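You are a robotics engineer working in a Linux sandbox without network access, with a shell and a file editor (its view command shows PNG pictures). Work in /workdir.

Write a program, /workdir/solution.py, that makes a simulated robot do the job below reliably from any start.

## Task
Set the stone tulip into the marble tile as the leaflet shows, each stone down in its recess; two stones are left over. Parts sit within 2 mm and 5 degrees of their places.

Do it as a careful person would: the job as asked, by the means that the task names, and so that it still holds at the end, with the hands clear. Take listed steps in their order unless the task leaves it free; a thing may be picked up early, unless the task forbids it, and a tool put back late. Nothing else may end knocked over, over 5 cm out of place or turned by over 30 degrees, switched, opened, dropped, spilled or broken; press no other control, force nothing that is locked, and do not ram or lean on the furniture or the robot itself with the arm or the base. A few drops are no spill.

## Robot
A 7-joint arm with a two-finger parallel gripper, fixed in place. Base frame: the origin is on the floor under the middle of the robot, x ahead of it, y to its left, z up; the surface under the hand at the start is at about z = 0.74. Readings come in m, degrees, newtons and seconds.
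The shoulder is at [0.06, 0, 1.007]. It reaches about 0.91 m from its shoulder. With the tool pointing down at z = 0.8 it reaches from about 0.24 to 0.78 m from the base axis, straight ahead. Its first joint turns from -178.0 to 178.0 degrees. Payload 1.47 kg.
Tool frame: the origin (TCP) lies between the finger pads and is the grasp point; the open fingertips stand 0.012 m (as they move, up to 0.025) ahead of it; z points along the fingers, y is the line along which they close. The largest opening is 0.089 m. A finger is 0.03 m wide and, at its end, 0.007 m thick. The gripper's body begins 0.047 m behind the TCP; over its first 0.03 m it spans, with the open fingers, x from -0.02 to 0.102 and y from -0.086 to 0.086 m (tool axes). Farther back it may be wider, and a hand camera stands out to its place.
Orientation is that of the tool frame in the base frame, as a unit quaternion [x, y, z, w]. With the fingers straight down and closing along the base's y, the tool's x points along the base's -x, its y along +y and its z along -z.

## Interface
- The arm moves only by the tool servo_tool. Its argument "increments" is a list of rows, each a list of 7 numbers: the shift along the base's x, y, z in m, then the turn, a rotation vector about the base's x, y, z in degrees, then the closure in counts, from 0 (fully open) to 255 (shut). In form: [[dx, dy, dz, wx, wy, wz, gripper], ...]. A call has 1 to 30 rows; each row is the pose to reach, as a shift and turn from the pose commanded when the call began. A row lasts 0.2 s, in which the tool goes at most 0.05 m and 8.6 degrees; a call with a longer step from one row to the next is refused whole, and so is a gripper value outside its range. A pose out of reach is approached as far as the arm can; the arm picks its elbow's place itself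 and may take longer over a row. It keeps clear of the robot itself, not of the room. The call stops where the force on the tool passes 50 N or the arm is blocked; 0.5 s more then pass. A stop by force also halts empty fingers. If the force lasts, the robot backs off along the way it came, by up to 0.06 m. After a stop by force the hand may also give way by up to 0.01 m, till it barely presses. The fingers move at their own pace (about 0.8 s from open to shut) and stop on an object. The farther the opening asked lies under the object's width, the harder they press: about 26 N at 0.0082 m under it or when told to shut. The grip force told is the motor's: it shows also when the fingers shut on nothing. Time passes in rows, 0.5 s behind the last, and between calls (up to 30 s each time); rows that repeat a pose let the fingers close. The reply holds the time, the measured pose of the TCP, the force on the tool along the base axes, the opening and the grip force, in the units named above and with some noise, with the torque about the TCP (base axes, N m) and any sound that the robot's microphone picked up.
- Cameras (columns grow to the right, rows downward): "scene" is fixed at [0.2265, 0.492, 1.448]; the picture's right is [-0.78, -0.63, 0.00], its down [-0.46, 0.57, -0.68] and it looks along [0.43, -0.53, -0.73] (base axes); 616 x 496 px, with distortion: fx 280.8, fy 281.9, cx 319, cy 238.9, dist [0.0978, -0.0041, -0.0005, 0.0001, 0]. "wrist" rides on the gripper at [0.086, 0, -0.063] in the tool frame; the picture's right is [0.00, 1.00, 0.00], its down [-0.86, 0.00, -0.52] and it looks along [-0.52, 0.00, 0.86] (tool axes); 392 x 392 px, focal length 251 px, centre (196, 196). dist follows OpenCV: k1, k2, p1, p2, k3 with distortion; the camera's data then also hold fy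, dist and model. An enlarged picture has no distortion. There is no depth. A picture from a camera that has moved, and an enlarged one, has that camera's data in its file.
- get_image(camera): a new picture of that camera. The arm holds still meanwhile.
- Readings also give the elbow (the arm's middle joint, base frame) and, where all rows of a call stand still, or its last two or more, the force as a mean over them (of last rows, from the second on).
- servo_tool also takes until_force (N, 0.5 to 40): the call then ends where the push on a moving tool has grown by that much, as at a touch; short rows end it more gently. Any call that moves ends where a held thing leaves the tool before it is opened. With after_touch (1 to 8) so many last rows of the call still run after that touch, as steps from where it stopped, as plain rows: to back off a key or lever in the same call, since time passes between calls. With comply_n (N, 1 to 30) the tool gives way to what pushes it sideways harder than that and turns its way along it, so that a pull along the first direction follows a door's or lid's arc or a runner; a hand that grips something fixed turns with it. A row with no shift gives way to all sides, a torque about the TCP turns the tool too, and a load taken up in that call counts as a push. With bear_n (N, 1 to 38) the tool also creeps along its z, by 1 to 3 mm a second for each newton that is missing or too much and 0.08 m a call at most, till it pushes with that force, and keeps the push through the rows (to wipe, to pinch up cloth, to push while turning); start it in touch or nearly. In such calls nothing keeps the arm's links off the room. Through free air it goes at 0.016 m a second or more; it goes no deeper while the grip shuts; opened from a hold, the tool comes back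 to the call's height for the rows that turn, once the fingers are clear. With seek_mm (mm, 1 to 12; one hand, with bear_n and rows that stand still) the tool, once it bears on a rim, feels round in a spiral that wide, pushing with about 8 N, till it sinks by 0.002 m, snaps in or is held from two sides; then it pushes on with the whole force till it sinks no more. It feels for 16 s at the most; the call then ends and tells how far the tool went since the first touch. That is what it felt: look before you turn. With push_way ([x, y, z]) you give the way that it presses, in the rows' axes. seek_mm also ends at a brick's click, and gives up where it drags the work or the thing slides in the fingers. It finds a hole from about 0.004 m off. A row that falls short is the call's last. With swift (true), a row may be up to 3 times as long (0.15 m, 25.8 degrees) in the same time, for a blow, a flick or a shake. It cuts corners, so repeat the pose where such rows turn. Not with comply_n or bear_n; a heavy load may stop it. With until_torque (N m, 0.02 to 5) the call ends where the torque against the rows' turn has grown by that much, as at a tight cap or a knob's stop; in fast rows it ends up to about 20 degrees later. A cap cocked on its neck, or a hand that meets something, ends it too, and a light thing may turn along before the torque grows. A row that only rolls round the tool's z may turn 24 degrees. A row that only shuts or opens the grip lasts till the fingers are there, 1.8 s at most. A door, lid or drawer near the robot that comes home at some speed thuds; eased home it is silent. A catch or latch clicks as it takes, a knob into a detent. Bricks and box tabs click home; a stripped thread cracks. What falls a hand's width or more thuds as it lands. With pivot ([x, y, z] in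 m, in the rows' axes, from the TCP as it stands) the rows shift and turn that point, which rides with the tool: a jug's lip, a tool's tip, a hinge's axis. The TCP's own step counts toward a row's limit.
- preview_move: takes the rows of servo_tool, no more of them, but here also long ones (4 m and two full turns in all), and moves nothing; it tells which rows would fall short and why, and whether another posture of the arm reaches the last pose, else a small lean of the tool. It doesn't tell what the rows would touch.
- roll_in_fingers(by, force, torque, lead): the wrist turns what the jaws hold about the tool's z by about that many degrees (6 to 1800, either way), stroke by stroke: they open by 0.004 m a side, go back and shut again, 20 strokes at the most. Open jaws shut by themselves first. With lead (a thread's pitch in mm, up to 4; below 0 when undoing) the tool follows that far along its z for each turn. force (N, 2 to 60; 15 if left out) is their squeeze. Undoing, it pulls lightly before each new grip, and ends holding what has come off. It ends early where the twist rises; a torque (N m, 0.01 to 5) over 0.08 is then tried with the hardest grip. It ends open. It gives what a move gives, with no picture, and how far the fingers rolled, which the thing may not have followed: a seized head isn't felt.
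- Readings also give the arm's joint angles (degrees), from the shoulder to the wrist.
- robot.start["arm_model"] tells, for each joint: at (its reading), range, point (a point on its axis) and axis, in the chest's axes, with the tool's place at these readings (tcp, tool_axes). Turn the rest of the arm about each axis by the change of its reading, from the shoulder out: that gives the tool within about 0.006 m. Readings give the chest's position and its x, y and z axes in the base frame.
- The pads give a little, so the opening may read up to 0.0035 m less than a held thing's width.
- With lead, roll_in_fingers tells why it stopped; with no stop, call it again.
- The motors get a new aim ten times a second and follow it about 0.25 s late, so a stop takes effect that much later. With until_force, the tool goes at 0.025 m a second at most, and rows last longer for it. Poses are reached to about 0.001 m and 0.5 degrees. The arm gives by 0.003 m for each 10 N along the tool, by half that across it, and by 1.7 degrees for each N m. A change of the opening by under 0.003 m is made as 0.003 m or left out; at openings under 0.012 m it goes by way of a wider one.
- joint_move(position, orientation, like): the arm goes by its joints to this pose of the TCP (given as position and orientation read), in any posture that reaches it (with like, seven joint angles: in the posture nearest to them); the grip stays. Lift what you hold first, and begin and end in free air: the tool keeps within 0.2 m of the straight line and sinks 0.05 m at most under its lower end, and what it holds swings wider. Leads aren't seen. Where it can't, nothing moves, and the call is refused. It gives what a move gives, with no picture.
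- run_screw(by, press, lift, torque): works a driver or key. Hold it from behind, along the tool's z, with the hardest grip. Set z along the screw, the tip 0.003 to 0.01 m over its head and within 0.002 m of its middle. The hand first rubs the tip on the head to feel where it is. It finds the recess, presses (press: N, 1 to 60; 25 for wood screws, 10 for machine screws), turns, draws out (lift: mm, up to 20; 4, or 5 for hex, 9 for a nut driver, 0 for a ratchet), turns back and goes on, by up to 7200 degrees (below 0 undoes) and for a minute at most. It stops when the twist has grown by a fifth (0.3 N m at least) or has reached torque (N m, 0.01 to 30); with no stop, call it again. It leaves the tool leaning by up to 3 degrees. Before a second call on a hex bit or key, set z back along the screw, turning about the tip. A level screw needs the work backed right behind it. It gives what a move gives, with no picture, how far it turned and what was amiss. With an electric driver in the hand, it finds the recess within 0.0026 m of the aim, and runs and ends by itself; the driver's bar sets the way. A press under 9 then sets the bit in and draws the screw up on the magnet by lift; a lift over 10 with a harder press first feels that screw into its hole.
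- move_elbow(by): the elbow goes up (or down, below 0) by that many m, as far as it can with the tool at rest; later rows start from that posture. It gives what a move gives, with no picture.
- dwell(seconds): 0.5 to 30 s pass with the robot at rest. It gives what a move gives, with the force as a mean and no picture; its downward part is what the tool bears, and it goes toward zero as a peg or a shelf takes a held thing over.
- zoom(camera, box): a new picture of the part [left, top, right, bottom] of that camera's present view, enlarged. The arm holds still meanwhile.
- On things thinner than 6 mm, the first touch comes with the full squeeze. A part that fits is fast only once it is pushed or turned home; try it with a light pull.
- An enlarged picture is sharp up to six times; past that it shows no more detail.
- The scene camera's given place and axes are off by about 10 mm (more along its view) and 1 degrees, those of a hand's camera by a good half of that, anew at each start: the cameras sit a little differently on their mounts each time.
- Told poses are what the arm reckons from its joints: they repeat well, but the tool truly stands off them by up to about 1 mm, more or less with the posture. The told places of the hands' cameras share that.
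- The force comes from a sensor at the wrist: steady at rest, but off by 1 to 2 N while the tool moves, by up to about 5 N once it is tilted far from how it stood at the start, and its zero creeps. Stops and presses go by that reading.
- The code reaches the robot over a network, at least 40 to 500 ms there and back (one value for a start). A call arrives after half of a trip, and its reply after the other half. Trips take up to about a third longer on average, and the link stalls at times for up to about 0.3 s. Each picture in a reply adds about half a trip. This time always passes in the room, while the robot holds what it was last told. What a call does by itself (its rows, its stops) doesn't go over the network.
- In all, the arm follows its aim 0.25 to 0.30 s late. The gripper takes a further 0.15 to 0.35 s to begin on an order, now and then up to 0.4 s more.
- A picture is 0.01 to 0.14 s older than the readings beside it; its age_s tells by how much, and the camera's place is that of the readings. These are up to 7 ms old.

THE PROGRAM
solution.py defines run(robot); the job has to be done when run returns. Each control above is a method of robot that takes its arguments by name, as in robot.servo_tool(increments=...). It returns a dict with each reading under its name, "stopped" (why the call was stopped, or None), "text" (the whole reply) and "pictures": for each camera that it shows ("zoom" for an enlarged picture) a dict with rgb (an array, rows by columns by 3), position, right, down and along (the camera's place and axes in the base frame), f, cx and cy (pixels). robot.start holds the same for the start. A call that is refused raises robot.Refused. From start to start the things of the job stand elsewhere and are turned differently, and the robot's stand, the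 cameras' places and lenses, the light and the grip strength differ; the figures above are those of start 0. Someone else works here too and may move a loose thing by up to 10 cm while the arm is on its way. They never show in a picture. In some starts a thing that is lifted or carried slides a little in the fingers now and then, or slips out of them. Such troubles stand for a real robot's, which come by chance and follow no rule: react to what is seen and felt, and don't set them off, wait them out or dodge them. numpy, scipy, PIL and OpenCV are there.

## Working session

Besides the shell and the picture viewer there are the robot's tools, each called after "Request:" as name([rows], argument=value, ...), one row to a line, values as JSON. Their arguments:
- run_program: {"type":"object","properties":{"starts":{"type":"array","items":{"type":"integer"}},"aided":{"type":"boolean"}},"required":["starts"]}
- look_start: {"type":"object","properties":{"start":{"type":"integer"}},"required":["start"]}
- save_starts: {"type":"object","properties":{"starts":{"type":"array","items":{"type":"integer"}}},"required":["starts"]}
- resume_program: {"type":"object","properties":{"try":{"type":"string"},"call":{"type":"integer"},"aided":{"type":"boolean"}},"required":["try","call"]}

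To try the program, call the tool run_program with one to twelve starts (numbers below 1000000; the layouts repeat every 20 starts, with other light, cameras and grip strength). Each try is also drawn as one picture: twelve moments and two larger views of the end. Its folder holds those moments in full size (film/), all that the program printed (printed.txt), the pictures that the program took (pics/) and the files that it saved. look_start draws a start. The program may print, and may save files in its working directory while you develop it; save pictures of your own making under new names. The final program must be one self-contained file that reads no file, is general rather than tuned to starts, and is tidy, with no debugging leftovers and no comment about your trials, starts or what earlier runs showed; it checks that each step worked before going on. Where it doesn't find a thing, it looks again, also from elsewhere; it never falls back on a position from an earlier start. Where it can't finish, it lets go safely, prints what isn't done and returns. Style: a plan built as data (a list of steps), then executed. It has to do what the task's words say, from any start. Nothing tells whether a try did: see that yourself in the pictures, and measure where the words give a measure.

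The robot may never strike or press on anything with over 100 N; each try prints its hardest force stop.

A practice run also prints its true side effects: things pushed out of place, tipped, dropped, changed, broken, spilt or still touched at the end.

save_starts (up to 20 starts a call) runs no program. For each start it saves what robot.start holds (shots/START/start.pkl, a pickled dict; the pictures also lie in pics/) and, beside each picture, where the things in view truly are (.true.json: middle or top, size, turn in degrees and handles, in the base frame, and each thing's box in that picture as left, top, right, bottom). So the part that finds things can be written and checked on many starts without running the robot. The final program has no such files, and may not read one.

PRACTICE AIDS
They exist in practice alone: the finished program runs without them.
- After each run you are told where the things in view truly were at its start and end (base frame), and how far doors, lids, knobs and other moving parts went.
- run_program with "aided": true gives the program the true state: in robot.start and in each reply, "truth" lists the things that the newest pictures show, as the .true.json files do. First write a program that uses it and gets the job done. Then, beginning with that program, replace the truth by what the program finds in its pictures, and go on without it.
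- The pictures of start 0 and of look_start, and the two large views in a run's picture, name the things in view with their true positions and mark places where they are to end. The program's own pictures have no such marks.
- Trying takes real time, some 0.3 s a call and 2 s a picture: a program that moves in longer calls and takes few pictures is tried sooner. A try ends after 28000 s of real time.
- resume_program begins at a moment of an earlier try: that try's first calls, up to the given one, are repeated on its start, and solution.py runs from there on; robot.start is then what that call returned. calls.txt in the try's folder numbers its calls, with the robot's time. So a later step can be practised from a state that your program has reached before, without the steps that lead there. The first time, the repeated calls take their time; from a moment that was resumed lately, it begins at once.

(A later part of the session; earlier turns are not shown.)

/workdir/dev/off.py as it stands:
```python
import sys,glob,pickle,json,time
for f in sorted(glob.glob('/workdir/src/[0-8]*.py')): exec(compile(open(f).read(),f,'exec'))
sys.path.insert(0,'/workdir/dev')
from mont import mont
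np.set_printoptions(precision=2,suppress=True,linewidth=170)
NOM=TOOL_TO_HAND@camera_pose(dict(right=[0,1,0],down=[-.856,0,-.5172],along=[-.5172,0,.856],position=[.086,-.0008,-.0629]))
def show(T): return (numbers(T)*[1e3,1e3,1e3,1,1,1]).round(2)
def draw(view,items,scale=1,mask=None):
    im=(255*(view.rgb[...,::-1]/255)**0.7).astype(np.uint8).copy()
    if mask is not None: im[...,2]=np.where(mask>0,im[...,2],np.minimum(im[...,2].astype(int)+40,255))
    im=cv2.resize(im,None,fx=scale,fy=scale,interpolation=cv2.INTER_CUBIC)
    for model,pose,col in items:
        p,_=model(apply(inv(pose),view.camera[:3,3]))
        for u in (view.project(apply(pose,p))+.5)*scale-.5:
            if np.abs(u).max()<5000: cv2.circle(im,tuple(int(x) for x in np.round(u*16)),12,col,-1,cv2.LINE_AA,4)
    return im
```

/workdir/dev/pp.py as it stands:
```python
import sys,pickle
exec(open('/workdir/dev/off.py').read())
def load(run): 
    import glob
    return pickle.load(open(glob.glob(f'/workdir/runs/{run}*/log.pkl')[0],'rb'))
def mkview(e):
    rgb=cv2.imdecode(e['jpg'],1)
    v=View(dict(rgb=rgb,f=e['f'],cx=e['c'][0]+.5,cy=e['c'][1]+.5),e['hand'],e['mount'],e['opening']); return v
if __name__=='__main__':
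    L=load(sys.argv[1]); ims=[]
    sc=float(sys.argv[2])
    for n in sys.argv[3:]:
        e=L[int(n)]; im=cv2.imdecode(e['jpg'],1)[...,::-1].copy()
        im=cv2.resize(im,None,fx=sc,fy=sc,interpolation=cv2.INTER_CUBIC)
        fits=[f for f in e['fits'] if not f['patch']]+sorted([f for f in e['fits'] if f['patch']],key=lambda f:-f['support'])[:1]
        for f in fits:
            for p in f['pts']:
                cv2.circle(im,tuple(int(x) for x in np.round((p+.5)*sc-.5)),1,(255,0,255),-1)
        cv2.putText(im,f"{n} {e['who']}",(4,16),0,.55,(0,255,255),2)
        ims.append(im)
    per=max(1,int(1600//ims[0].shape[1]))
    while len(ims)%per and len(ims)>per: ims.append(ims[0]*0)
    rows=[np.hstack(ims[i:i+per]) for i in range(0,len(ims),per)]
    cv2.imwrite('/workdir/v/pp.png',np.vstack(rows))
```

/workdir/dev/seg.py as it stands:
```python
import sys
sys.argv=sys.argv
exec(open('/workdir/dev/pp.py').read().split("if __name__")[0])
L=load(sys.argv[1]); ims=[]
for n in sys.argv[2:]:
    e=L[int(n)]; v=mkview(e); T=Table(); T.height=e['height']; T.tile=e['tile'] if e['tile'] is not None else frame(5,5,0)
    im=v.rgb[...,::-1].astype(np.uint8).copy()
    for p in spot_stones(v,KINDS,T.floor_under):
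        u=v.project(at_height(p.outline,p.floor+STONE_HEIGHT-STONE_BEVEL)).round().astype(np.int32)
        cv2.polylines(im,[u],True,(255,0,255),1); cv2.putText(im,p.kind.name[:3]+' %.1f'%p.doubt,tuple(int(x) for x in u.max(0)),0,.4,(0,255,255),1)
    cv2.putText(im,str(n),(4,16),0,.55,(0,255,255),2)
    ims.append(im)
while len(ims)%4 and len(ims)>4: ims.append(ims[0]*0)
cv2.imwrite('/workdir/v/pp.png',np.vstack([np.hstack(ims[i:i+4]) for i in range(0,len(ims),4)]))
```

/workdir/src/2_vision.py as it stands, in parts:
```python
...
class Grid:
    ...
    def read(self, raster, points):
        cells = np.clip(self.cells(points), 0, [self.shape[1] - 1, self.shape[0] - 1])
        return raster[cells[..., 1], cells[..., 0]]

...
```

```bash
cd /workdir; cat > dev/brief.sh <<'EOF'
#!/bin/bash
# brief trace: only unusual lines
for d in "$@"; do echo "== $d"; python - $d <<'PY'
import sys,re,glob
f=glob.glob(f'/workdir/runs/{sys.argv[1]}/printed.txt')[0]
for l in open(f):
    l=l.rstrip()
    if not l.strip(): continue
    m=re.search(r'sup (\d\.\d+)',l)
    if m and float(m.group(1))>=.66:
        d=re.search(r' d \[([^\]]*)\]',l)
        if not d: continue
        v=[float(x) for x in d.group(1).split()]
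        lim=1.6 if 'insert/fit_held' not in l else .5
        if max(abs(v[0]),abs(v[1]))<lim and abs(v[3])<2*lim or 'recover/fit_tile' in l and max(abs(v[0]),abs(v[1]))<4: continue
    if 'unwind' in l and 'None' in l: continue
    if 'took w' in l:
        w=re.search(r'took w ([\d.]+) of ([\d.]+)',l)
        if abs(float(w.group(1))-float(w.group(2)))<.0006: continue
    if 'changed by as much' in l:
        continue
    if 'chart' in l: l=l[:9]+' chart '+' '.join(x[:3] for x in l.split()[2:-2] if '(' in x)
    print(re.sub(r' +',' ',l)[:150])
PY
done
EOF
chmod +x dev/brief.sh; dev/brief.sh 007_start11 007_start5
```

```text
== 007_start11
[ 10.8] chart bla bla gre blu ora ora tea red tea yel gre bla yel pur bla pur
[ 41.0] calib 6 [-0.9 -0.39 6.54 0.18 0.04 -0.37] [635.13 304.61 758.72 -92.91 -0. 0. ] misfit 0.61 None
[ 51.8] calib 6 [-0.9 -0.31 6.36 0.18 0.04 -0.37] [635.13 304.61 758.92 -92.9 -0. 0. ] misfit 0.61 0.7589327272727272
[ 51.8] chart bla gre blu ora tea bla ora red tea yel gre bla yel pur bla pur
[ 51.8] STEP vase
[ 86.9] STEP left leaf
[ 119.2] STEP right leaf
[ 124.7] FETCH r 0.806
[ 157.9] pic24 patch green leaf [486.99 465.57 740.86 -10.53 -0.01 -0.01] sup 0.43 False
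[ 157.9] pic24 patch green leaf [486.59 462.54 741.7 165.43 -0.83 1.89] sup 0.39 True
[ 189.2] STEP middle petal
[ 226.7] STEP left teardrop
[ 233.3] FETCH r 0.856
[ 294.1] STEP right teardrop
Setback: the jaws closed to 0 mm, not on the orange teardrop stone.
[ 332.9] chart bla bla ora tea tea yel bla pur pur
[ 337.6] STEP right teardrop
[ 341.8] stop SHORT err [-3. 1.9 -0. ] F [0.1, -0.1, 0.3] w 0.0887 [175.3, -76.5, -97.5, 39.9, 103.9, -94.7, -157.3]
[ 360.2] stop SHORT err [ -63.5 -124.2 0.2] F [-0.1, -0.2, 0.4] w 0.022 [175.5, -84.7, -90.7, 44.9, 93.2, -93.1, -87.4]
[ 361.2] stop SHORT err [ -63.6 -120.7 0.5] F [0.1, -0.4, 0.2] w 0.022 [175.2, -86.5, -86.2, 46.1, 88.7, -94.6, -87.5]
Setback: the arm fell short of its goal.
[ 378.9] stop SHORT err [ 95.1 -153.8 -89.9] F [0.0, -0.3, 0.4] w 0.0887 [175.4, -69.9, -86.9, 93.1, 109.7, -91.5, -97.3]
[ 379.8] stop SHORT err [ 95.4 -152.3 -88.8] F [0.1, -0.2, 0.3] w 0.0887 [175.4, -69.7, -86.7, 93.4, 109.5, -91.3, -97.6]
Setback: the arm fell short of its goal.
[ 381.0] stop SHORT err [-1.3 -2.3 -7.4] F [-0.1, -0.5, 0.4] w 0.0887 [175.3, -70.2, -83.2, 92.1, 109.5, -94.6, -97.6]
[ 382.8] stop SHORT err [ 0.4 -1.4 -2.8] F [-0.4, -0.1, 0.3] w 0.0887 [175.2, -63.7, -88.7, 90.8, 115.3, -89.7, -100.2]
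Setback: the arm fell short of its goal.
[ 383.8] stop SHORT err [ -0.5 -1.4 -14.6] F [0.3, -0.2, 0.4] w 0.0887 [175.4, -67.0, -83.4, 90.2, 112.0, -94.6, -98.8]
[ 384.8] stop SHORT err [ 0.8 -1.7 -7.6] F [-0.1, -0.4, 0.1] w 0.0887 [175.5, -63.9, -85.6, 88.7, 114.9, -93.2, -100.3]
Setback: the arm fell short of its goal.
[ 384.8] STEP left round
[ 385.7] stop SHORT err [ -59.7 -267.2 79.2] F [0.4, -0.2, 0.7] w 0.0887 [175.4, -63.8, -85.5, 88.7, 114.7, -92.9, -100.2]
[ 386.5] stop SHORT err [ -58.4 -266.3 79.2] F [0.2, -0.5, 0.4] w 0.0887 [175.8, -63.9, -85.7, 88.1, 114.6, -93.1, -100.5]
Setback: the arm fell short of its goal.
[ 387.5] stop SHORT err [ 0. -2.2 -15.1] F [0.1, -0.2, 0.3] w 0.0887 [175.3, -64.0, -83.3, 87.5, 114.4, -94.7, -100.6]
[ 388.5] stop SHORT err [-1.3 -3.3 -8.2] F [0.1, -0.4, 0.7] w 0.0887 [175.3, -63.5, -82.8, 87.0, 114.8, -95.4, -100.7]
Setback: the arm fell short of its goal.
[ 389.5] stop SHORT err [ -0.8 -1.4 -15.3] F [0.1, 0.0, 0.5] w 0.0887 [175.4, -60.0, -84.6, 85.0, 118.3, -94.7, -102.8]
[ 390.6] stop SHORT err [-0.5 -2. -8.1] F [0.6, -0.1, 0.3] w 0.0887 [175.3, -59.4, -84.1, 84.5, 118.4, -95.1, -103.0]
Setback: the arm fell short of its goal.
[ 391.6] stop SHORT err [ -1.1 -2. -15. ] F [0.6, -0.3, 0.4] w 0.0887 [175.4, -56.3, -85.7, 82.4, 121.5, -94.9, -105.1]
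[ 392.6] stop SHORT err [-0.7 -2.6 -7.5] F [0.2, -0.3, -0.2] w 0.0887 [175.4, -56.0, -85.1, 81.4, 121.7, -95.5, -105.6]
Setback: the arm fell short of its goal.
[ 393.6] stop SHORT err [ -1. -1.9 -16.5] F [0.3, -0.4, -0.1] w 0.0887 [175.7, -52.5, -87.6, 79.2, 125.2, -95.0, -107.9]
[ 394.6] stop SHORT err [-1.6 -3.5 -8.8] F [-0.2, -0.6, 0.5] w 0.0887 [175.3, -52.2, -86.7, 78.8, 125.4, -95.5, -108.3]
Setback: the arm fell short of its goal.
[ 394.6] STEP right round
[ 396.9] stop SHORT err [-88.4 60.3 57.4] F [0.7, 0.2, 0.2] w 0.0887 [174.9, -68.3, -98.1, 52.1, 112.5, -95.3, -142.4]
[ 397.9] stop SHORT err [-80.2 52.6 51.2] F [0.4, 0.0, 0.9] w 0.0887 [175.3, -69.4, -98.3, 49.4, 111.3, -95.4, -145.1]
Setback: the arm fell short of its goal.
[ 398.9] stop SHORT err [ -1.7 -0.5 -21.2] F [0.2, -0.2, 0.4] w 0.0887 [175.5, -68.4, -98.8, 48.7, 112.3, -95.9, -145.6]
[ 399.7] stop SHORT err [ -2.3 -0.9 -16.7] F [0.4, 0.0, 0.2] w 0.0887 [175.0, -67.4, -99.5, 49.7, 113.6, -95.2, -145.4]
Setback: the arm fell short of its goal.
[ 400.7] stop SHORT err [ -1.2 -1.2 -22.4] F [0.1, -0.1, 0.0] w 0.0887 [175.2, -66.6, -99.8, 48.9, 114.2, -95.9, -145.8]
[ 401.7] stop SHORT err [ -1.1 -1.4 -17.3] F [0.0, -0.4, 0.5] w 0.0887 [176.1, -65.6, -101.8, 47.2, 116.1, -95.9, -147.0]
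Setback: the arm fell short of its goal.
[ 402.8] stop SHORT err [ -2. -0.3 -22.6] F [0.6, 0.0, 0.0] w 0.0887 [175.1, -64.5, -101.3, 49.2, 116.3, -95.6, -146.0]
[ 403.8] stop SHORT err [ -3.2 -0.9 -16.5] F [-0.1, -0.1, 0.1] w 0.0887 [175.7, -63.0, -104.3, 47.9, 119.6, -95.1, -147.4]
Setback: the arm fell short of its goal.
[ 404.8] stop SHORT err [ -1.3 -0.9 -23.7] F [0.0, -0.2, 0.2] w 0.0887 [175.0, -62.3, -103.7, 48.8, 119.8, -95.2, -147.1]
[ 405.9] stop SHORT err [ -2.1 -1.7 -18.3] F [0.2, -0.1, 0.7] w 0.0887 [175.3, -62.0, -103.6, 47.9, 119.9, -95.9, -147.5]
Setback: the arm fell short of its goal.
[ 405.9] STEP left square
[ 413.4] stop SHORT err [-64.9 -53.1 18.9] F [-0.4, 0.9, 1.3] w 0.052 [175.1, -81.1, -95.1, 97.9, 53.5, -58.3, -111.6]
[ 414.4] stop SHORT err [-63.7 -53.7 19.1] F [-0.1, 0.8, 1.5] w 0.052 [175.3, -82.3, -93.8, 96.8, 53.9, -59.2, -113.7]
Setback: the arm fell short of its goal.
[ 421.5] stop SHORT err [ 174.7 71.2 -156.1] F [0.2, 0.2, 1.0] w 0.0887 [175.3, -69.2, -88.9, 94.0, 80.9, -65.8, -124.9]
[ 422.7] stop SHORT err [ 156.4 62.6 -140.5] F [0.2, 0.6, 1.5] w 0.0887 [175.4, -62.0, -91.9, 92.5, 92.2, -64.2, -128.2]
Setback: the arm fell short of its goal.
[ 423.7] stop SHORT err [ -0.2 -1.5 -18.5] F [-0.1, 0.4, 1.1] w 0.0887 [175.5, -61.4, -91.1, 91.4, 93.2, -65.3, -128.8]
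[ 424.5] stop SHORT err [ 1.4 -2. -13. ] F [0.1, 0.6, 1.1] w 0.0887 [175.7, -60.2, -91.7, 90.3, 94.8, -64.9, -129.9]
Setback: the arm fell short of its goal.
[ 425.5] stop SHORT err [ 0.5 -0.7 -21.7] F [0.0, 0.5, 1.1] w 0.0887 [175.3, -59.9, -90.9, 89.8, 95.3, -65.2, -130.5]
[ 426.5] stop SHORT err [ 1.4 -2.3 -14.9] F [-0.3, 0.4, 1.1] w 0.0887 [175.5, -58.4, -91.6, 88.8, 97.1, -64.8, -131.0]
Setback: the arm fell short of its goal.
[ 427.6] stop SHORT err [ 0.9 -1.3 -21.4] F [-0.1, 0.3, 1.0] w 0.0887 [175.6, -58.1, -91.0, 87.6, 97.9, -65.7, -132.3]
[ 428.6] stop SHORT err [ 1.7 -1.7 -15.7] F [-0.4, 0.0, 1.4] w 0.0887 [175.3, -57.8, -90.5, 87.4, 98.1, -65.8, -132.2]
Setback: the arm fell short of its goal.
[ 428.6] STEP right square
[ 434.1] stop SHORT err [-63.5 -53.4 19.4] F [-0.4, 0.9, 1.6] w 0.052 [175.1, -82.9, -93.5, 97.4, 52.4, -59.8, -112.8]
[ 435.2] stop SHORT err [-63. -53.1 18.6] F [-0.3, 0.7, 1.3] w 0.052 [175.5, -82.6, -93.7, 96.7, 53.4, -59.6, -113.4]
Setback: the arm fell short of its goal.
[ 442.5] stop SHORT err [ 158.4 64.7 -142.5] F [-0.1, 0.1, 0.8] w 0.0887 [175.3, -66.1, -88.6, 93.2, 87.2, -67.2, -127.5]
[ 443.5] stop SHORT err [ 146.7 57.4 -130.6] F [0.3, 0.2, 1.5] w 0.0887 [175.5, -65.3, -87.1, 91.7, 91.1, -70.3, -129.7]
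Setback: the arm fell short of its goal.
[ 444.5] stop SHORT err [ 1.3 -2. -13.8] F [-0.2, 0.7, 1.0] w 0.0887 [175.3, -58.7, -91.1, 90.4, 97.7, -66.2, -131.0]
[ 445.3] stop SHORT err [ 1.4 -2.2 -10.4] F [0.2, 0.2, 1.1] w 0.0887 [175.0, -58.8, -90.5, 89.9, 98.1, -66.3, -131.5]
Setback: the arm fell short of its goal.
[ 446.3] stop SHORT err [ 0.9 -1.2 -21.9] F [-0.1, -0.1, 0.7] w 0.0887 [175.2, -57.3, -91.2, 88.6, 100.2, -65.9, -132.9]
[ 447.4] stop SHORT err [ 1.2 -1.5 -16.1] F [0.1, 0.5, 0.6] w 0.0887 [175.6, -57.0, -91.0, 87.7, 100.6, -66.7, -133.0]
Setback: the arm fell short of its goal.
[ 448.4] stop SHORT err [ 1.2 -1.5 -21.1] F [-0.1, -0.1, 0.8] w 0.0887 [175.3, -55.4, -91.4, 87.0, 102.2, -66.0, -133.9]
[ 449.2] stop SHORT err [ 2. -2.5 -16.4] F [-0.3, -0.1, 1.0] w 0.0887 [175.2, -55.3, -91.0, 86.4, 102.6, -66.4, -134.0]
Setback: the arm fell short of its goal.
[ 450.5] stop SHORT err [-100.7 31.6 46.3] F [-0.1, 0.2, 1.0] w 0.0887 [175.0, -56.3, -90.6, 84.7, 103.5, -66.7, -137.7]
[ 451.7] stop SHORT err [-96.5 28.5 45.5] F [0.8, -0.2, 0.5] w 0.0887 [175.3, -61.5, -86.1, 82.1, 100.3, -71.2, -142.1]
Setback: the arm fell short of its goal.
[ 452.7] stop SHORT err [ 0.8 -1.4 -20.2] F [-0.2, -0.1, 1.0] w 0.0887 [175.6, -59.4, -87.4, 80.4, 103.0, -70.6, -143.7]
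[ 453.5] stop SHORT err [ 1.2 -2.4 -16.2] F [-0.2, -0.2, 1.1] w 0.0887 [175.3, -58.9, -87.1, 80.8, 102.8, -70.5, -143.0]
Setback: the arm fell short of its goal.
[ 454.5] stop SHORT err [ 1.1 -1.1 -20.4] F [-0.2, 0.0, 0.8] w 0.0887 [175.5, -58.8, -86.3, 78.9, 103.6, -71.5, -144.3]
[ 455.5] stop SHORT err [ 1.2 -2.7 -9.6] F [0.2, 0.1, 0.6] w 0.0887 [175.5, -59.1, -84.5, 78.4, 102.5, -73.0, -143.9]
Setback: the arm fell short of its goal.
[ 456.6] stop SHORT err [ 0.7 -1.4 -19.8] F [0.1, 0.6, 1.1] w 0.0887 [175.4, -56.5, -86.3, 77.0, 105.5, -71.8, -145.3]
[ 457.4] stop SHORT err [ 1.7 -2.3 -16.8] F [0.1, 0.3, 1.2] w 0.0887 [175.7, -56.3, -86.3, 76.5, 105.5, -72.2, -145.2]
Setback: the arm fell short of its goal.
[ 458.2] stop SHORT err [ -0.1 0.1 -25.3] F [0.3, 0.4, 0.5] w 0.0887 [175.4, -56.0, -86.0, 76.6, 105.5, -72.1, -145.1]
[ 459.0] stop SHORT err [ 0.9 -1.5 -22.8] F [0.2, -0.1, 0.9] w 0.0887 [175.5, -55.9, -85.8, 76.0, 105.6, -72.5, -145.6]
Setback: the arm fell short of its goal.
[ 459.0] STEP right teardrop
[ 480.6] stop SHORT err [-91.8 -79.3 0.4] F [0.4, -0.7, 0.0] w 0.022 [175.3, -81.0, -96.7, 55.2, 101.2, -89.4, -89.5]
[ 481.6] stop SHORT err [-90.9 -78.3 0.7] F [-0.2, -0.3, 0.5] w 0.022 [175.4, -86.3, -86.6, 54.9, 91.2, -94.6, -89.5]
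Setback: the arm fell short of its goal.
[ 499.0] stop SHORT err [ 32.9 -45.2 -59. ] F [0.0, 0.0, 0.5] w 0.0887 [175.5, -53.5, -88.1, 83.8, 125.8, -94.9, -126.2]
[ 499.8] stop SHORT err [ 30.4 -44.5 -55.4] F [0.7, -0.1, 0.3] w 0.0887 [175.4, -53.6, -87.3, 83.7, 126.0, -95.2, -127.2]
Setback: the arm fell short of its goal.
[ 500.8] stop SHORT err [ -0.7 -1.5 -16. ] F [0.2, -0.1, 0.3] w 0.0887 [175.3, -50.4, -89.2, 82.0, 128.9, -94.7, -129.5]
[ 501.9] stop SHORT err [-2.3 -2.6 -8.8] F [0.3, -0.7, 0.7] w 0.0887 [175.5, -48.9, -90.0, 81.0, 130.4, -94.8, -130.5]
Setback: the arm fell short of its goal.
[ 502.9] stop SHORT err [ -0.4 -1.7 -22.1] F [-0.2, -0.1, 0.8] w 0.0887 [175.6, -47.5, -90.9, 79.8, 131.8, -95.1, -131.7]
[ 503.9] stop SHORT err [ -0.6 -2.2 -16.9] F [0.5, 0.0, 0.7] w 0.0887 [175.1, -47.3, -90.2, 79.5, 132.0, -95.2, -131.9]
Setback: the arm fell short of its goal.
[ 504.9] stop SHORT err [ -0.5 -1.5 -23.5] F [0.1, 0.0, 0.1] w 0.0887 [175.4, -45.2, -92.2, 78.3, 134.3, -94.9, -133.7]
[ 505.9] stop SHORT err [ -0.9 -2.3 -17. ] F [0.4, -0.4, 0.6] w 0.0887 [175.3, -43.9, -93.0, 77.6, 135.3, -94.7, -134.6]
Setback: the arm fell short of its goal.
[ 505.9] STEP left round
[ 506.9] stop SHORT err [ -84. -282.9 185.2] F [0.1, -0.5, 0.6] w 0.0887 [175.6, -44.3, -93.1, 78.0, 135.0, -94.4, -134.6]
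[ 507.9] stop SHORT err [ -83.6 -280.4 182.2] F [-0.2, 0.0, 0.9] w 0.0887 [175.7, -46.1, -91.1, 78.4, 132.9, -94.9, -133.1]
Setback: the arm fell short of its goal.
[ 509.0] stop SHORT err [ -0.7 -1.5 -22.8] F [0.5, -0.2, 0.7] w 0.0887 [175.1, -44.7, -91.6, 77.9, 134.5, -94.5, -134.3]
[ 510.0] stop SHORT err [ -1.2 -2.5 -17.5] F [0.0, -0.2, 0.3] w 0.0887 [175.3, -44.5, -91.3, 77.1, 134.5, -95.3, -134.4]
Setback: the arm fell short of its goal.
[ 511.0] stop SHORT err [ -0.4 -1.9 -22.8] F [0.3, -0.1, 0.3] w 0.0887 [175.7, -42.5, -93.5, 75.7, 136.8, -95.2, -136.3]
[ 512.1] stop SHORT err [ -1.5 -2.6 -17.5] F [0.1, -0.4, 0.7] w 0.0887 [175.3, -42.1, -92.9, 75.5, 136.8, -95.4, -136.3]
Setback: the arm fell short of its goal.
[ 513.1] stop SHORT err [ -1.2 -1.5 -22.8] F [0.0, 0.2, 0.8] w 0.0887 [175.2, -39.9, -94.7, 74.9, 138.9, -94.8, -138.0]
[ 514.1] stop SHORT err [ -1.6 -3. -18.4] F [-0.1, 0.0, 0.4] w 0.0887 [175.2, -38.7, -96.3, 73.9, 140.9, -94.6, -139.5]
Setback: the arm fell short of its goal.
[ 515.1] stop SHORT err [ -1.1 -1.1 -23.8] F [0.5, 0.0, 1.0] w 0.0887 [175.2, -37.1, -97.5, 73.3, 142.4, -94.4, -140.7]
[ 516.1] stop SHORT err [ -1.2 -2.8 -17.9] F [-0.1, -0.3, 0.3] w 0.0887 [175.3, -37.1, -97.2, 72.3, 142.2, -95.4, -140.9]
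Setback: the arm fell short of its goal.
[ 516.1] STEP right round
[ 519.5] stop SHORT err [-82.1 45.3 66.9] F [0.1, -0.4, 0.7] w 0.0887 [175.3, -65.9, -103.2, 48.3, 116.9, -94.8, -154.1]
[ 520.5] stop SHORT err [-76. 39.4 58.8] F [0.1, -0.5, 0.3] w 0.0887 [175.7, -67.2, -103.4, 46.2, 115.9, -94.7, -155.3]
Setback: the arm fell short of its goal.
[ 522.3] stop SHORT err [ -0.7 -0.6 -23.9] F [0.3, 0.7, -0.3] w 0.0887 [175.3, -66.6, -102.9, 46.7, 116.0, -94.9, -155.1]
[ 523.3] stop SHORT err [ -1.5 -1.5 -17.3] F [0.2, -0.3, 0.4] w 0.0887 [175.2, -66.2, -102.5, 46.4, 116.0, -95.5, -155.2]
Setback: the arm fell short of its goal.
[ 524.3] stop SHORT err [ -1.1 -0.4 -22.9] F [0.5, 0.0, 0.4] w 0.0887 [175.7, -65.3, -103.4, 45.5, 117.1, -95.9, -155.7]
[ 525.3] stop SHORT err [ -2.4 -0.4 -16.9] F [0.4, -0.1, 0.8] w 0.0887 [174.8, -64.1, -103.5, 47.3, 117.7, -95.3, -155.0]
Setback: the arm fell short of its goal.
[ 526.4] stop SHORT err [ -1.4 -1. -22.7] F [0.3, -0.1, 0.8] w 0.0887 [175.2, -63.4, -104.2, 46.4, 118.6, -95.9, -155.6]
[ 527.4] stop SHORT err [ -2.1 -0.8 -17.2] F [0.2, -0.2, 0.2] w 0.0887 [174.8, -62.3, -104.9, 47.0, 119.9, -95.4, -155.6]
Setback: the arm fell short of its goal.
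[ 528.5] stop SHORT err [ -1.6 -1.1 -23.3] F [0.2, 0.1, 0.3] w 0.0887 [175.4, -60.6, -108.1, 46.2, 123.0, -94.9, -156.7]
[ 529.6] stop SHORT err [ -2.4 -1.5 -18.4] F [0.0, -0.1, 0.3] w 0.0887 [174.6, -59.9, -107.6, 47.2, 123.3, -94.7, -156.4]
Setback: the arm fell short of its goal.
[ 529.6] STEP left square
[ 536.5] stop SHORT err [-62.9 -54.1 19.6] F [0.1, 0.6, 1.3] w 0.052 [175.2, -82.5, -93.7, 97.1, 53.2, -59.5, -113.0]
[ 537.5] stop SHORT err [-62.4 -55. 18.3] F [-0.3, 0.3, 1.7] w 0.052 [175.3, -82.3, -93.8, 96.5, 54.1, -59.3, -113.6]
Setback: the arm fell short of its goal.
[ 544.4] stop SHORT err [ 175.9 70.8 -157.4] F [0.2, 0.4, 1.4] w 0.0887 [175.3, -69.5, -88.9, 94.0, 80.3, -65.9, -124.7]
[ 545.4] stop SHORT err [ 166.3 64.1 -145.8] F [-0.3, 0.6, 1.3] w 0.0887 [175.3, -61.7, -93.5, 93.2, 90.2, -62.1, -126.2]
Setback: the arm fell short of its goal.
[ 546.4] stop SHORT err [ 1.1 -1.8 -14. ] F [0.3, 0.2, 1.2] w 0.0887 [175.2, -61.4, -91.8, 91.3, 91.7, -63.6, -127.8]
[ 547.4] stop SHORT err [ 0.7 -1.6 -11.2] F [-0.6, 0.1, 1.6] w 0.0887 [175.3, -61.3, -91.6, 90.9, 92.0, -63.8, -128.2]
Setback: the arm fell short of its goal.
[ 548.4] stop SHORT err [ 1. -1.4 -21.3] F [0.0, 0.3, 1.2] w 0.0887 [175.3, -60.9, -90.9, 89.7, 92.9, -64.6, -129.4]
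[ 549.6] stop SHORT err [-0.3 -2.2 -6.2] F [-0.1, 0.4, 1.6] w 0.0887 [175.2, -58.2, -91.4, 88.9, 95.7, -63.9, -130.4]
Setback: the arm fell short of its goal.
[ 550.7] stop SHORT err [ 0.9 -1.6 -21.3] F [-0.2, 0.1, 1.6] w 0.0887 [175.5, -57.8, -91.0, 87.6, 96.3, -64.8, -131.0]
[ 551.7] stop SHORT err [ 1.4 -1.9 -15.1] F [0.1, 1.0, 1.5] w 0.0887 [175.2, -57.8, -90.3, 86.8, 97.0, -65.1, -131.8]
Setback: the arm fell short of its goal.
[ 551.7] STEP right square
[ 557.3] stop SHORT err [-63.2 -52.8 18.8] F [-0.1, 0.6, 1.8] w 0.052 [175.3, -83.5, -93.2, 97.3, 51.9, -60.3, -113.1]
[ 558.3] stop SHORT err [-62.6 -54.1 18.2] F [-0.4, 0.8, 1.3] w 0.052 [175.3, -83.2, -93.3, 96.8, 52.8, -60.1, -113.7]
Setback: the arm fell short of its goal.
[ 565.7] stop SHORT err [ 174.5 69.6 -155.8] F [0.1, 0.4, 1.8] w 0.0887 [175.2, -65.2, -92.3, 94.2, 84.4, -62.5, -124.1]
[ 566.8] stop SHORT err [ 166.4 65.6 -147.1] F [-0.6, -0.3, 1.1] w 0.0887 [175.0, -63.4, -92.1, 93.7, 88.2, -63.0, -126.0]
Setback: the arm fell short of its goal.
[ 567.8] stop SHORT err [ 1.4 -2.3 -14.5] F [-0.2, 0.6, 1.2] w 0.0887 [175.2, -62.6, -91.0, 91.8, 89.9, -64.4, -127.6]
[ 570.0] stop SHORT err [212.8 -56. -37.7] F [-0.1, 0.1, 1.2] w 0.0887 [175.6, -60.4, -91.4, 90.2, 92.8, -63.9, -129.5]
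[ 571.0] stop SHORT err [206.5 -56.4 -36.1] F [0.1, 0.4, 1.6] w 0.0887 [175.2, -64.1, -87.1, 90.8, 89.9, -67.8, -129.6]
Setback: the arm fell short of its goal.
[ 572.0] stop SHORT err [ 1.2 -1.5 -20.3] F [-0.3, 0.2, 1.6] w 0.0887 [175.2, -61.9, -88.0, 89.5, 92.5, -66.9, -131.0]
[ 572.8] stop SHORT err [ 1.7 -1.6 -15. ] F [0.6, 0.1, 1.0] w 0.0887 [175.4, -61.6, -87.7, 88.8, 92.9, -67.4, -131.0]
Setback: the arm fell short of its goal.
[ 573.8] stop SHORT err [ -0.3 -1.6 -14.6] F [0.1, 0.0, 1.9] w 0.0887 [175.3, -60.6, -86.6, 87.8, 93.7, -68.3, -131.8]
[ 574.6] stop SHORT err [ 0.2 -2.3 -12. ] F [-0.1, 0.6, 1.3] w 0.0887 [175.3, -57.3, -89.6, 87.3, 97.4, -65.5, -132.6]
Setback: the arm fell short of its goal.
[ 575.9] stop SHORT err [-91.4 41. 47.6] F [-0.3, 0.7, 1.6] w 0.0887 [174.9, -60.1, -87.1, 85.3, 97.2, -67.3, -136.7]
[ 577.2] stop SHORT err [-88.1 38.9 47.4] F [-0.2, 0.2, 1.3] w 0.0887 [175.4, -57.4, -90.7, 82.8, 102.4, -64.9, -141.0]
Setback: the arm fell short of its goal.
[ 578.2] stop SHORT err [ 1. -1.4 -21.3] F [-0.2, 0.2, 1.2] w 0.0887 [175.6, -57.2, -90.1, 81.3, 103.0, -65.9, -142.1]
[ 579.2] stop SHORT err [ 1.5 -3.2 -12.8] F [-0.3, 0.7, 1.1] w 0.0887 [175.4, -55.7, -90.7, 81.0, 104.2, -65.4, -142.1]
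Setback: the arm fell short of its goal.
[ 580.0] stop SHORT err [ 0.7 -0.5 -26.6] F [-0.2, 0.6, 1.1] w 0.0887 [175.3, -55.8, -90.1, 80.4, 104.7, -65.7, -142.7]
[ 580.9] stop SHORT err [ 1.2 -1.4 -22.4] F [-0.2, 0.0, 1.1] w 0.0887 [175.5, -55.7, -89.9, 79.5, 104.9, -66.2, -143.3]
Setback: the arm fell short of its goal.
[ 581.7] stop SHORT err [ -0.1 -0.1 -26.2] F [-0.5, 0.3, 0.9] w 0.0887 [175.2, -55.2, -89.7, 80.0, 104.7, -66.1, -142.4]
[ 582.5] stop SHORT err [ 0.7 -1.4 -21.6] F [0.1, 0.0, 0.8] w 0.0887 [175.3, -54.0, -90.7, 79.1, 106.4, -65.6, -143.4]
Setback: the arm fell short of its goal.
[ 583.3] stop SHORT err [ 0.5 -0.7 -25.9] F [0.1, 0.6, 1.1] w 0.0887 [175.6, -54.1, -90.4, 78.1, 106.6, -66.2, -144.1]
[ 584.1] stop SHORT err [ 0.5 -1.1 -21.9] F [-0.2, 0.9, 1.0] w 0.0887 [175.8, -54.0, -90.2, 77.3, 106.8, -66.8, -144.6]
Setback: the arm fell short of its goal.
Not done: right teardrop, left round, right round, left square, right square.
TILE [635.29 304.06 758.92 -92.92 -0. 0. ] pictures 62 cpu 9
== 007_start5
[ 12.3] chart gre blu ora bla gre ora tea tea red bla red yel pur pur ora ora ora
[ 46.0] calib 6 [ 2.32 -5.17 -6.83 -0.44 -0.16 0.18] [588.53 261.11 758.14 -0.66 -0. 0. ] misfit 1.14 None
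[ 62.6] calib 6 [ 2.32 -4.99 -7.25 -0.44 -0.16 0.18] [588.52 261.1 758.59 -0.67 -0. 0. ] misfit 1.15 0.7586218181818182
[ 62.6] chart blu gre ora bla gre ora tea tea red red yel pur pur ora ora ora
[ 62.6] STEP vase
[ 102.9] STEP left leaf
[ 141.0] STEP right leaf
[ 148.5] pic22 patch green leaf [541.34 485.01 740.54 57.79 0. -0.01] sup 0.44 False
[ 148.5] pic22 patch green leaf [540.01 484.85 739.39 55.44 -1.52 3.31] sup 0.43 True
[ 186.8] STEP middle petal
[ 194.3] FETCH r 0.834
Setback: the red petal stone can't be reached.
[ 213.5] chart ora ora tea tea bla red red yel pur pur
[ 218.7] STEP middle petal
[ 223.2] FETCH r 0.834
Setback: the red petal stone can't be reached.
[ 248.4] chart ora tea tea red red yel pur
[ 254.6] STEP middle petal
[ 259.0] FETCH r 0.833
Setback: the red petal stone can't be reached.
[ 280.4] stop SHORT err [ 25.7 -37.2 0.6] F [0.8, -0.4, 0.0] w 0.0888 [121.9, 117.6, -136.4, 159.9, 99.2, 112.4, -52.8]
[ 281.5] stop SHORT err [ 24.6 -34.6 0.3] F [0.8, 0.0, 0.2] w 0.0888 [122.1, 117.5, -136.3, 159.8, 99.3, 112.5, -53.0]
Setback: the arm fell short of its goal.
[ 305.9] chart ora red tea tea ora bla red pur yel bla pur ora red ora ora ora
[ 313.0] STEP middle petal
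[ 317.4] FETCH r 0.833
Setback: the red petal stone can't be reached.
[ 317.4] STEP left teardrop
[ 322.7] FETCH r 0.756
[ 330.9] pic57 take d [ 1.72 0.13 -0.02 0.06 -0. 0.04] sup 0.91
[ 395.2] STEP right teardrop
[ 419.4] stop stopped in row 6: the held thing left the tool; the commanded pose is err [-0.3 0.1 -0.3] F [-0.2, -0.4, 0.3] w 0.0 [89.0, 12.2, -85.1, 
Setback: the move was stopped in row 6: the held thing left the tool; the commanded pose is now the measured one.
[ 443.5] chart ora tea tea red bla red yel pur ora pur ora
[ 448.8] STEP right teardrop
[ 452.9] pic72 patch orange teardrop [453.14 12.18 740.56 -57.08 -0.01 0. ] sup 0.38 False
[ 452.9] pic72 patch orange teardrop [447.7 9.49 738.66 102.89 -6.09 2.72] sup 0.40 True
[ 456.9] pic73 patch orange teardrop [448.39 11.94 740.56 111.78 -0. -0.01] sup 0.46 False
[ 456.9] pic73 patch orange teardrop [452.14 12.24 740.75 118.46 -5.14 -8.73] sup 0.49 True
Setback: no orange teardrop stone was found.
[ 482.3] chart tea red tea red yel pur
[ 488.6] STEP right teardrop
Setback: no orange teardrop stone was found.
[ 510.4] chart bla ora tea tea pur red pur ora yel
[ 520.7] STEP right teardrop
[ 525.0] pic88 patch orange teardrop [449.38 10.49 740.61 100.84 -0. 0.02] sup 0.39 False
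[ 525.0] pic88 patch orange teardrop [450.39 11.48 739.21 98.78 0.82 0.74] sup 0.42 True
[ 529.1] pic89 patch orange teardrop [448.68 12.09 740.47 112.24 0. -0.02] sup 0.43 False
[ 529.1] pic89 patch orange teardrop [446.92 11.51 741.65 108.07 -4.67 6.39] sup 0.48 True
Setback: no orange teardrop stone was found.
[ 552.3] chart ora tea tea bla pur red red yel bla pur ora
[ 558.9] STEP right teardrop
[ 562.9] pic97 patch orange teardrop [452.74 12.16 740.56 -57.77 -0. 0.01] sup 0.39 False
[ 562.9] pic97 patch orange teardrop [452.81 12.32 740.63 -58.16 -1.65 -0.76] sup 0.41 True
[ 567.0] pic98 patch orange teardrop [448.29 11.96 740.51 111.88 0. -0.01] sup 0.46 False
[ 567.0] pic98 patch orange teardrop [450.04 11.28 740.37 114.36 -6.32 -3.44] sup 0.49 True
Setback: no orange teardrop stone was found.
[ 567.0] STEP left round
[ 606.2] STEP right round
[ 639.7] pic109 insert/fit_held d [ 1.27 -1.3 -0.09 0.88 0. -0. ] sup 0.73 held [ 1.47 0.16 -31.03 46.41 -0.04 0.15]
[ 651.2] STEP left square
[ 688.1] STEP right square
[ 735.1] pic124 inspect/is_down d [ 0.05 0.77 -0. -0.11 -0. 0. ] sup 0.59
[ 735.1] pic124 inspect/is_down d [ 0.69 -0.2 -0. -0.26 0. 0. ] sup 0.59
[ 744.4] STEP middle petal
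[ 750.6] FETCH r 0.833
Setback: the red petal stone can't be reached.
[ 769.8] chart ora red bla red yel ora
[ 775.0] STEP middle petal
[ 779.4] FETCH r 0.833
Setback: the red petal stone can't be reached.
[ 804.9] chart red red yel
[ 811.0] STEP middle petal
[ 815.4] FETCH r 0.832
Setback: the red petal stone can't be reached.
[ 836.5] stop SHORT err [ 26.1 -37.3 0.1] F [0.9, -0.4, 0.2] w 0.0883 [121.6, 117.5, -136.4, 159.7, 99.1, 112.6, -53.3]
[ 837.5] stop SHORT err [ 25.4 -35.9 0. ] F [0.8, -0.3, 0.2] w 0.0883 [121.8, 117.6, -136.4, 159.7, 99.1, 112.6, -53.0]
Setback: the arm fell short of its goal.
[ 862.0] chart bla ora red red yel ora ora yel
[ 869.1] STEP middle petal
[ 873.5] FETCH r 0.833
Setback: the red petal stone can't be reached.
[ 873.5] STEP right teardrop
[ 878.3] pic154 patch orange teardrop [449.28 10.9 740.48 100.37 -0. -0.03] sup 0.39 False
[ 878.3] pic154 patch orange teardrop [452.96 12.47 740.76 -57.04 -2.2 -5.03] sup 0.44 True
[ 882.3] pic155 patch orange teardrop [448.3 12.26 740.52 111.57 -0.01 0.02] sup 0.43 False
[ 882.3] pic155 patch orange teardrop [446.83 12. 742.12 107.99 -4.19 5.93] sup 0.49 True
Setback: no orange teardrop stone was found.
[ 901.4] chart ora bla red red yel
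[ 906.5] STEP right teardrop
[ 910.5] pic161 patch orange teardrop [452.98 12.01 740.51 -55.26 -0.02 0.01] sup 0.35 False
[ 910.5] pic161 patch orange teardrop [446.54 9.15 739.66 102.78 -1.41 7.41] sup 0.39 True
[ 914.7] pic162 patch orange teardrop [448.42 11.77 740.47 112.18 -0.01 0. ] sup 0.47 False
[ 914.7] pic162 patch orange teardrop [447.75 12.03 743.34 109.06 -5.44 4.13] sup 0.50 True
Setback: no orange teardrop stone was found.
[ 939.9] chart red yel red
[ 946.0] STEP right teardrop
Setback: no orange teardrop stone was found.
[ 967.6] chart ora bla red
[ 977.8] STEP right teardrop
[ 981.8] pic177 patch orange teardrop [449.14 10.82 740.48 100.57 -0. 0.01] sup 0.35 False
[ 981.8] pic177 patch orange teardrop [452.79 13.76 741.7 -54.45 -7.67 5.38] sup 0.40 True
[ 986.0] pic178 patch orange teardrop [448.55 12.06 740.58 112.01 0. -0. ] sup 0.42 False
[ 986.0] pic178 patch orange teardrop [449.94 11.09 739.78 114.26 -5.98 -2.82] sup 0.48 True
Setback: no orange teardrop stone was found.
[1009.1] chart ora red bla red yel bla
[1015.5] STEP right teardrop
[1019.6] pic186 patch orange teardrop [450.7 10.84 740.47 97.27 -0.01 0.01] sup 0.34 False
[1019.6] pic186 patch orange teardrop [447.48 8.38 740.96 106.14 -8.44 6.92] sup 0.40 True
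[1023.7] pic187 patch orange teardrop [448.6 12.1 740.54 112.61 0. -0.04] sup 0.47 False
[1023.7] pic187 patch orange teardrop [449.07 11.64 738.62 114.62 1.12 -2.97] sup 0.49 True
Setback: no orange teardrop stone was found.
[1028.2] pic189 inspect/is_down d [-0.03 -1.18 -0.01 0.55 0. 0. ] sup 0.56
[1028.2] pic189 inspect/is_down d [ 0.8 -0.13 -0. -0.26 0. 0. ] sup 0.58
Not done: middle petal, right teardrop.
TILE [588.76 261.37 758.59 -0.66 -0. 0. ] pictures 192 cpu 37
```

```bash
cd /workdir; for s in 1 2 12 18; do dev/brief.sh 007_start$s | grep -v "STEP\|chart\|calib" | cut -c1-135 | head -32; done
```

```text
== 007_start1
Setback: no orange teardrop stone was found.
Setback: no orange teardrop stone was found.
Setback: no orange teardrop stone was found.
Setback: no orange teardrop stone was found.
Setback: no orange teardrop stone was found.
Setback: no orange teardrop stone was found.
Setback: no orange teardrop stone was found.
[ 471.8] pic84 patch orange teardrop [762.87 443.01 740.37 -26.68 -0.01 -0. ] sup 0.33 False
[ 471.8] pic84 patch orange teardrop [761.52 443.64 741.34 -27.74 -6.28 -0.96] sup 0.32 True
Setback: no orange teardrop stone was found.
Setback: no orange teardrop stone was found.
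Setback: no orange teardrop stone was found.
[ 655.8] FETCH r 0.793
[ 770.3] pic133 inspect/is_down d [ 0.73 -0.1 -0.01 -1.05 0. 0.01] sup 0.56
[ 779.7] pic135 inspect/is_down d [ 0.88 0.44 0. 0.11 0.01 -0. ] sup 0.64
Setback: no orange teardrop stone was found.
Setback: no orange teardrop stone was found.
Setback: no orange teardrop stone was found.
[ 919.4] stop SHORT err [ 85.3 -54.1 -0.1] F [-1.1, -1.4, 1.8] w 0.0883 [-16.2, -29.8, 90.0, 152.9, 175.0, 16.4, -136.1]
[ 920.7] stop SHORT err [ 85.2 -53.9 0. ] F [-1.1, -1.1, 1.7] w 0.0883 [-16.2, -29.7, 90.0, 152.9, 175.0, 16.4, -136.1]
Setback: the arm fell short of its goal.
[ 963.4] FETCH r 0.836
[1086.3] pic185 inspect/is_down d [ 0.68 -0.25 -0.01 -0.22 0.01 0. ] sup 0.59
All ten stones are down in their recesses.
TILE [553.81 281.8 758.34 -21.21 -0. 0. ] pictures 188 cpu 25
== 007_start2
[ 84.9] stop stopped in row 7: the held thing left the tool; the commanded pose is err [ 0.1 0.4 17.2] F [-0.3, 0.2, 2.6] w 0.0251
Setback: the blue vase stone slipped out of the jaws.
[ 113.8] pic20 patch blue vase [450.28 284.34 759.03 138.56 -0.02 0.01] sup 0.55 False
[ 113.8] FETCH r 0.480
Setback: the blue vase stone can't be reached.
Setback: no blue vase stone was found.
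[ 170.6] pic35 patch blue vase [ 450.87 286.01 759.14 -101.11 -0.03 -0.14] sup 0.57 False
[ 238.5] FETCH r 0.836
[ 309.1] FETCH r 0.662
[ 391.8] FETCH r 0.730
[ 409.4] stop stopped in row 7: the held thing left the tool; the commanded pose is err [-0.5 0.4 0.2] F [0.0, 0.4, 0.2] w 0.0 [13.3, 7
Setback: the move was stopped in row 7: the held thing left the tool; the commanded pose is now the measured one.
[ 439.9] FETCH r 0.732
[ 604.8] pic93 take d [-0.33 1.01 0.01 0.03 0. -0. ] sup 0.01
Setback: the teal round stone is not where it was.
[ 634.3] FETCH r 0.682
[ 711.8] FETCH r 0.800
[ 767.8] pic114 insert/fit_tile d [-0.48 1.6 0.68 0.07 -0.01 -0.01] sup 0.88
[ 782.0] SEEK stopped in row 10: it sank and bears again, or is held from two sides; the commanded pose is now the measured one [0.4671
[ 786.2] pic116 is_down d [ 0.95 -2.5 0. 1.15 0. 0.01] sup 0.76
Setback: the left square is not down in its recess.
[ 835.2] pic126 insert/fit_held d [ 1.73 -0.1 -0.09 0.47 0.01 -0.01] sup 0.75 held [ 1.41 -0.1 -31.29 0.45 0.06 -0.01]
[ 840.4] pic127 insert/fit_tile d [-0.48 1.74 0.77 0.06 -0.04 -0.03] sup 0.87
[ 861.2] SEEK chest axes: [[1.0, 0.0, 0.0001], [0.0, 1.0, 0.0001], [-0.0001, -0.0001, 1.0]] [0.4677, 0.363, 0.7995]
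[ 862.5] stop SHORT err [-0.7 -2.9 -4.6] F [0.2, 0.3, -0.3] w 0.0219 [12.0, 30.7, 32.4, 110.0, -22.5, 45.8, 22.3]
[ 884.8] SEEK chest axes: [[1.0, 0.0, 0.0001], [0.0, 1.0, 0.0], [-0.0001, 0.0, 1.0]] [0.4663, 0.3631, 0.7995]
[ 886.1] stop SHORT err [-1.4 -1.9 -4.5] F [0.3, 0.3, -0.6] w 0.0219 [13.1, 30.4, 31.2, 110.0, -21.5, 45.7, 22.3]
Setback: the left square does not go into its recess.
[ 974.5] SEEK chest axes: [[1.0, 0.0, 0.0001], [0.0, 1.0, 0.0], [-0.0001, 0.0, 1.0]] [0.4689, 0.3629, 0.7965]
[ 975.8] stop SHORT err [-0.5 -2.2 -5. ] F [0.2, 0.6, -0.5] w 0.0219 [4.7, 34.4, 41.1, 108.8, -30.0, 48.3, 27.2]
[ 998.1] SEEK chest axes: [[1.0, 0.0, 0.0001], [0.0, 1.0, 0.0001], [-0.0001, -0.0001, 1.0]] [0.4681, 0.3632, 0.7966]
== 007_start12
[ 82.3] stop stopped in row 6: the held thing left the tool; the commanded pose is err [-0.3 0.1 -0.4] F [0.2, -0.2, -0.4] w 0.0 [30.2,
Setback: the move was stopped in row 6: the held thing left the tool; the commanded pose is now the measured one.
[ 198.4] SEEK stopped in row 10: it sank and bears again, or is held from two sides; the commanded pose is now the measured one [0.4665
[ 213.1] FETCH r 0.841
[ 266.2] pic38 insert/fit_held d [-0.03 -0.2 -0.05 3.14 -0. -0.03] sup 0.89 held [ 0.07 -0.16 -30.65 93.13 0.11 0.01]
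[ 376.4] stop stopped in row 7: the held thing left the tool; the commanded pose is err [ 43.6 -217.7 0.1] F [-0.2, -0.3, -0.3] w 0.0 [
Setback: the move was stopped in row 7: the held thing left the tool; the commanded pose is now the measured one.
[ 482.2] FETCH r 0.801
Setback: the jaws closed to 0 mm, not on the purple square stone.
[ 595.3] FETCH r 0.765
All ten stones are down in their recesses.
TILE [ 431.83 288.29 758.31 -159.66 -0. 0. ] pictures 107 cpu 12
== 007_start18
[ 138.5] pic22 insert/fit_held d [-0.03 0.72 -0.03 -0.26 -0.01 -0.03] sup 0.66 held [ 1.16 0.14 -30.59 -90.22 -0.13 -0.04]
[ 156.6] SEEK stopped in row 10: it sank and bears again, or is held from two sides; the commanded pose is now the measured one [0.5094
[ 171.9] FETCH r 0.856
[ 246.4] FETCH r 0.667
Setback: no orange teardrop stone was found.
Setback: no orange teardrop stone was found.
Setback: no orange teardrop stone was found.
[ 652.3] pic96 inspect/is_down d [-0.64 1.13 0. -1.45 -0. -0. ] sup 0.62
[ 652.3] pic96 inspect/is_down d [ 0.26 0.35 -0.01 -0.09 -0. -0.01] sup 0.58
All ten stones are down in their recesses.
TILE [ 466.38 231.16 758.39 -175.59 -0. 0. ] pictures 99 cpu 12
```

```bash
cd /workdir; for s in 11 12 1; do echo $s; grep -h "unwind\|took" runs/007_start$s/printed.txt | sed 's/took.* r /r /' | head -14 | cut -c1-90; done
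```

```text
11
[   3.0]   unwind [32.3, -35.1, 16.9, 152.3, 27.8, 14.8, -20.2] None
[  71.2]  r 0.576 q [22.1, 43.5, 39.0, 99.8, -34.6, 49.5, -1.3]
[ 103.5]  r 0.502 q [-5.0, 25.3, 20.2, 120.8, -14.4, 36.3, 23.5]
[ 138.5]  r 0.806 q [18.7, 88.2, 65.7, 42.8, -39.1, 45.5, -51.7]
[ 173.4]  r 0.640 q [14.1, 59.8, 50.9, 79.9, -48.7, 63.2, -21.4]
[ 209.7]  r 0.652 q [-25.3, 52.1, 34.2, 82.2, -33.5, 52.1, 15.2]
[ 245.9]  r 0.856 q [30.9, 81.1, 22.3, 35.9, -55.2, 32.4, 47.0]
[ 278.4]  r 0.641 q [25.5, 50.4, 31.2, 82.8, -29.1, 54.9, 44.7]
[ 325.2]   unwind [-42.8, -35.1, 16.8, 152.1, 28.1, 15.3, -20.7] None
[ 356.8]  r 0.559 q [168.7, -80.7, -105.1, 57.4, 105.1, -82.8, -80.2]
[ 476.5]  r 0.480 q [159.0, -62.6, -115.6, 92.3, 119.0, -66.3, -72.0]
12
[   3.2]   unwind [32.8, -34.8, 16.4, 152.4, 27.4, 14.4, -20.2] None
[  80.5]  r 0.719 q [30.0, 69.2, 38.6, 50.7, -39.9, 66.5, 22.3]
[  94.7]   unwind [32.8, -34.9, 16.3, 152.2, 27.3, 14.8, -20.3] None
[ 126.4]  r 0.723 q [36.3, 67.2, 25.3, 49.3, -26.7, 64.0, 21.2]
[ 168.9]  r 0.655 q [-16.1, 58.5, 42.9, 75.0, -40.9, 62.0, -139.4]
[ 225.7]  r 0.841 q [26.1, 82.2, 40.5, 44.2, -9.2, 26.4, -49.3]
[ 259.8]  r 0.661 q [57.9, 51.0, -5.8, 74.3, 5.5, 55.1, 62.8]
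[ 295.2]  r 0.650 q [6.3, 49.2, -11.8, 78.2, 11.0, 53.8, -21.7]
[ 332.4]  r 0.681 q [28.0, 57.7, -6.9, 62.2, 6.9, 60.6, 25.5]
[ 372.2]  r 0.417 q [-4.7, 11.2, -2.5, 141.0, 0.6, 28.0, 17.1]
[ 388.3]   unwind [-43.1, -35.1, 17.4, 152.2, 30.1, 14.9, -22.4] None
[ 417.2]  r 0.407 q [-36.4, 11.4, 32.0, 143.0, -12.5, 28.0, 27.8]
[ 456.2]  r 0.674 q [-14.3, 58.9, 32.4, 67.6, -31.6, 62.0, 59.1]
[ 495.1]  r 0.801 q [32.8, 76.9, 43.9, 46.6, -54.4, 45.1, 18.4]
1
[   3.2]   unwind [32.8, -34.9, 16.4, 152.4, 27.0, 14.5, -19.7] None
[  88.8]  r 0.591 q [16.4, 48.0, 43.9, 95.7, -40.2, 53.4, -34.0]
[ 133.1]  r 0.660 q [18.8, 59.6, 42.4, 72.5, -40.7, 63.0, -57.9]
[ 174.9]  r 0.562 q [-20.7, 38.5, 34.1, 104.8, -29.1, 45.9, -24.1]
[ 215.6]  r 0.616 q [-12.2, 42.3, 9.3, 90.1, -8.2, 48.5, 72.1]
[ 257.5]   unwind [32.7, -35.0, 16.4, 152.2, 27.7, 15.0, -20.6] None
[ 291.5]   unwind [56.8, -8.8, 2.1, 150.8, -4.5, -14.0, 4.1] None
[ 333.5]   unwind [64.3, -46.9, 1.0, 166.6, 1.3, 18.2, -0.9] None
[ 365.9]   unwind [85.0, -35.1, -17.2, 152.2, -28.6, 15.1, 20.8] None
[ 411.1]   unwind [32.9, -35.1, 16.3, 152.3, 27.6, 14.8, -20.6] None
[ 444.7]   unwind [57.3, -9.0, 1.8, 150.9, -3.9, -13.8, 3.2] None
[ 487.9]   unwind [64.6, -46.7, 0.5, 166.5, 1.3, 18.2, -1.1] None
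[ 527.7]   unwind [85.3, -35.1, -17.5, 152.2, -28.9, 14.8, 21.0] None
[ 576.0]  r 0.642 q [45.0, 47.9, 15.8, 81.3, -14.7, 52.8, -5.4]
```

```bash
cd /workdir; python - <<'EOF'
import sys
exec(open('/workdir/dev/pp.py').read().split("if __name__")[0])
L=load('007_start1'); print([(i,e['who']) for i,e in enumerate(L) if 33<i<52])
L=load('007_start18'); print([(i,e['who']) for i,e in enumerate(L) if 33<i<62])
EOF
python dev/seg.py 007_start1 0 1 2 3 34 35 36 84 
```

```text
[(34, 'examine'), (35, 'examine'), (36, 'survey'), (37, 'survey'), (38, 'survey'), (39, 'survey'), (40, 'recover'), (41, 'examine'), (42, 'examine'), (43, 'survey'), (44, 'survey'), (45, 'survey'), (46, 'survey'), (47, 'survey'), (48, 'survey'), (49, 'recover'), (50, 'examine'), (51, 'examine')]
[(34, 'examine'), (35, 'take'), (36, 'fit_held'), (37, 'insert'), (38, 'fit_held'), (39, 'set_stone'), (40, 'examine'), (41, 'take'), (42, 'fit_held'), (43, 'insert'), (44, 'fit_held'), (45, 'set_stone'), (46, 'survey'), (47, 'survey'), (48, 'survey'), (49, 'survey'), (50, 'recover'), (51, 'survey'), (52, 'survey'), (53, 'survey'), (54, 'survey'), (55, 'survey'), (56, 'survey'), (57, 'recover'), (58, 'survey'), (59, 'survey'), (60, 'survey'), (61, 'survey')]
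```

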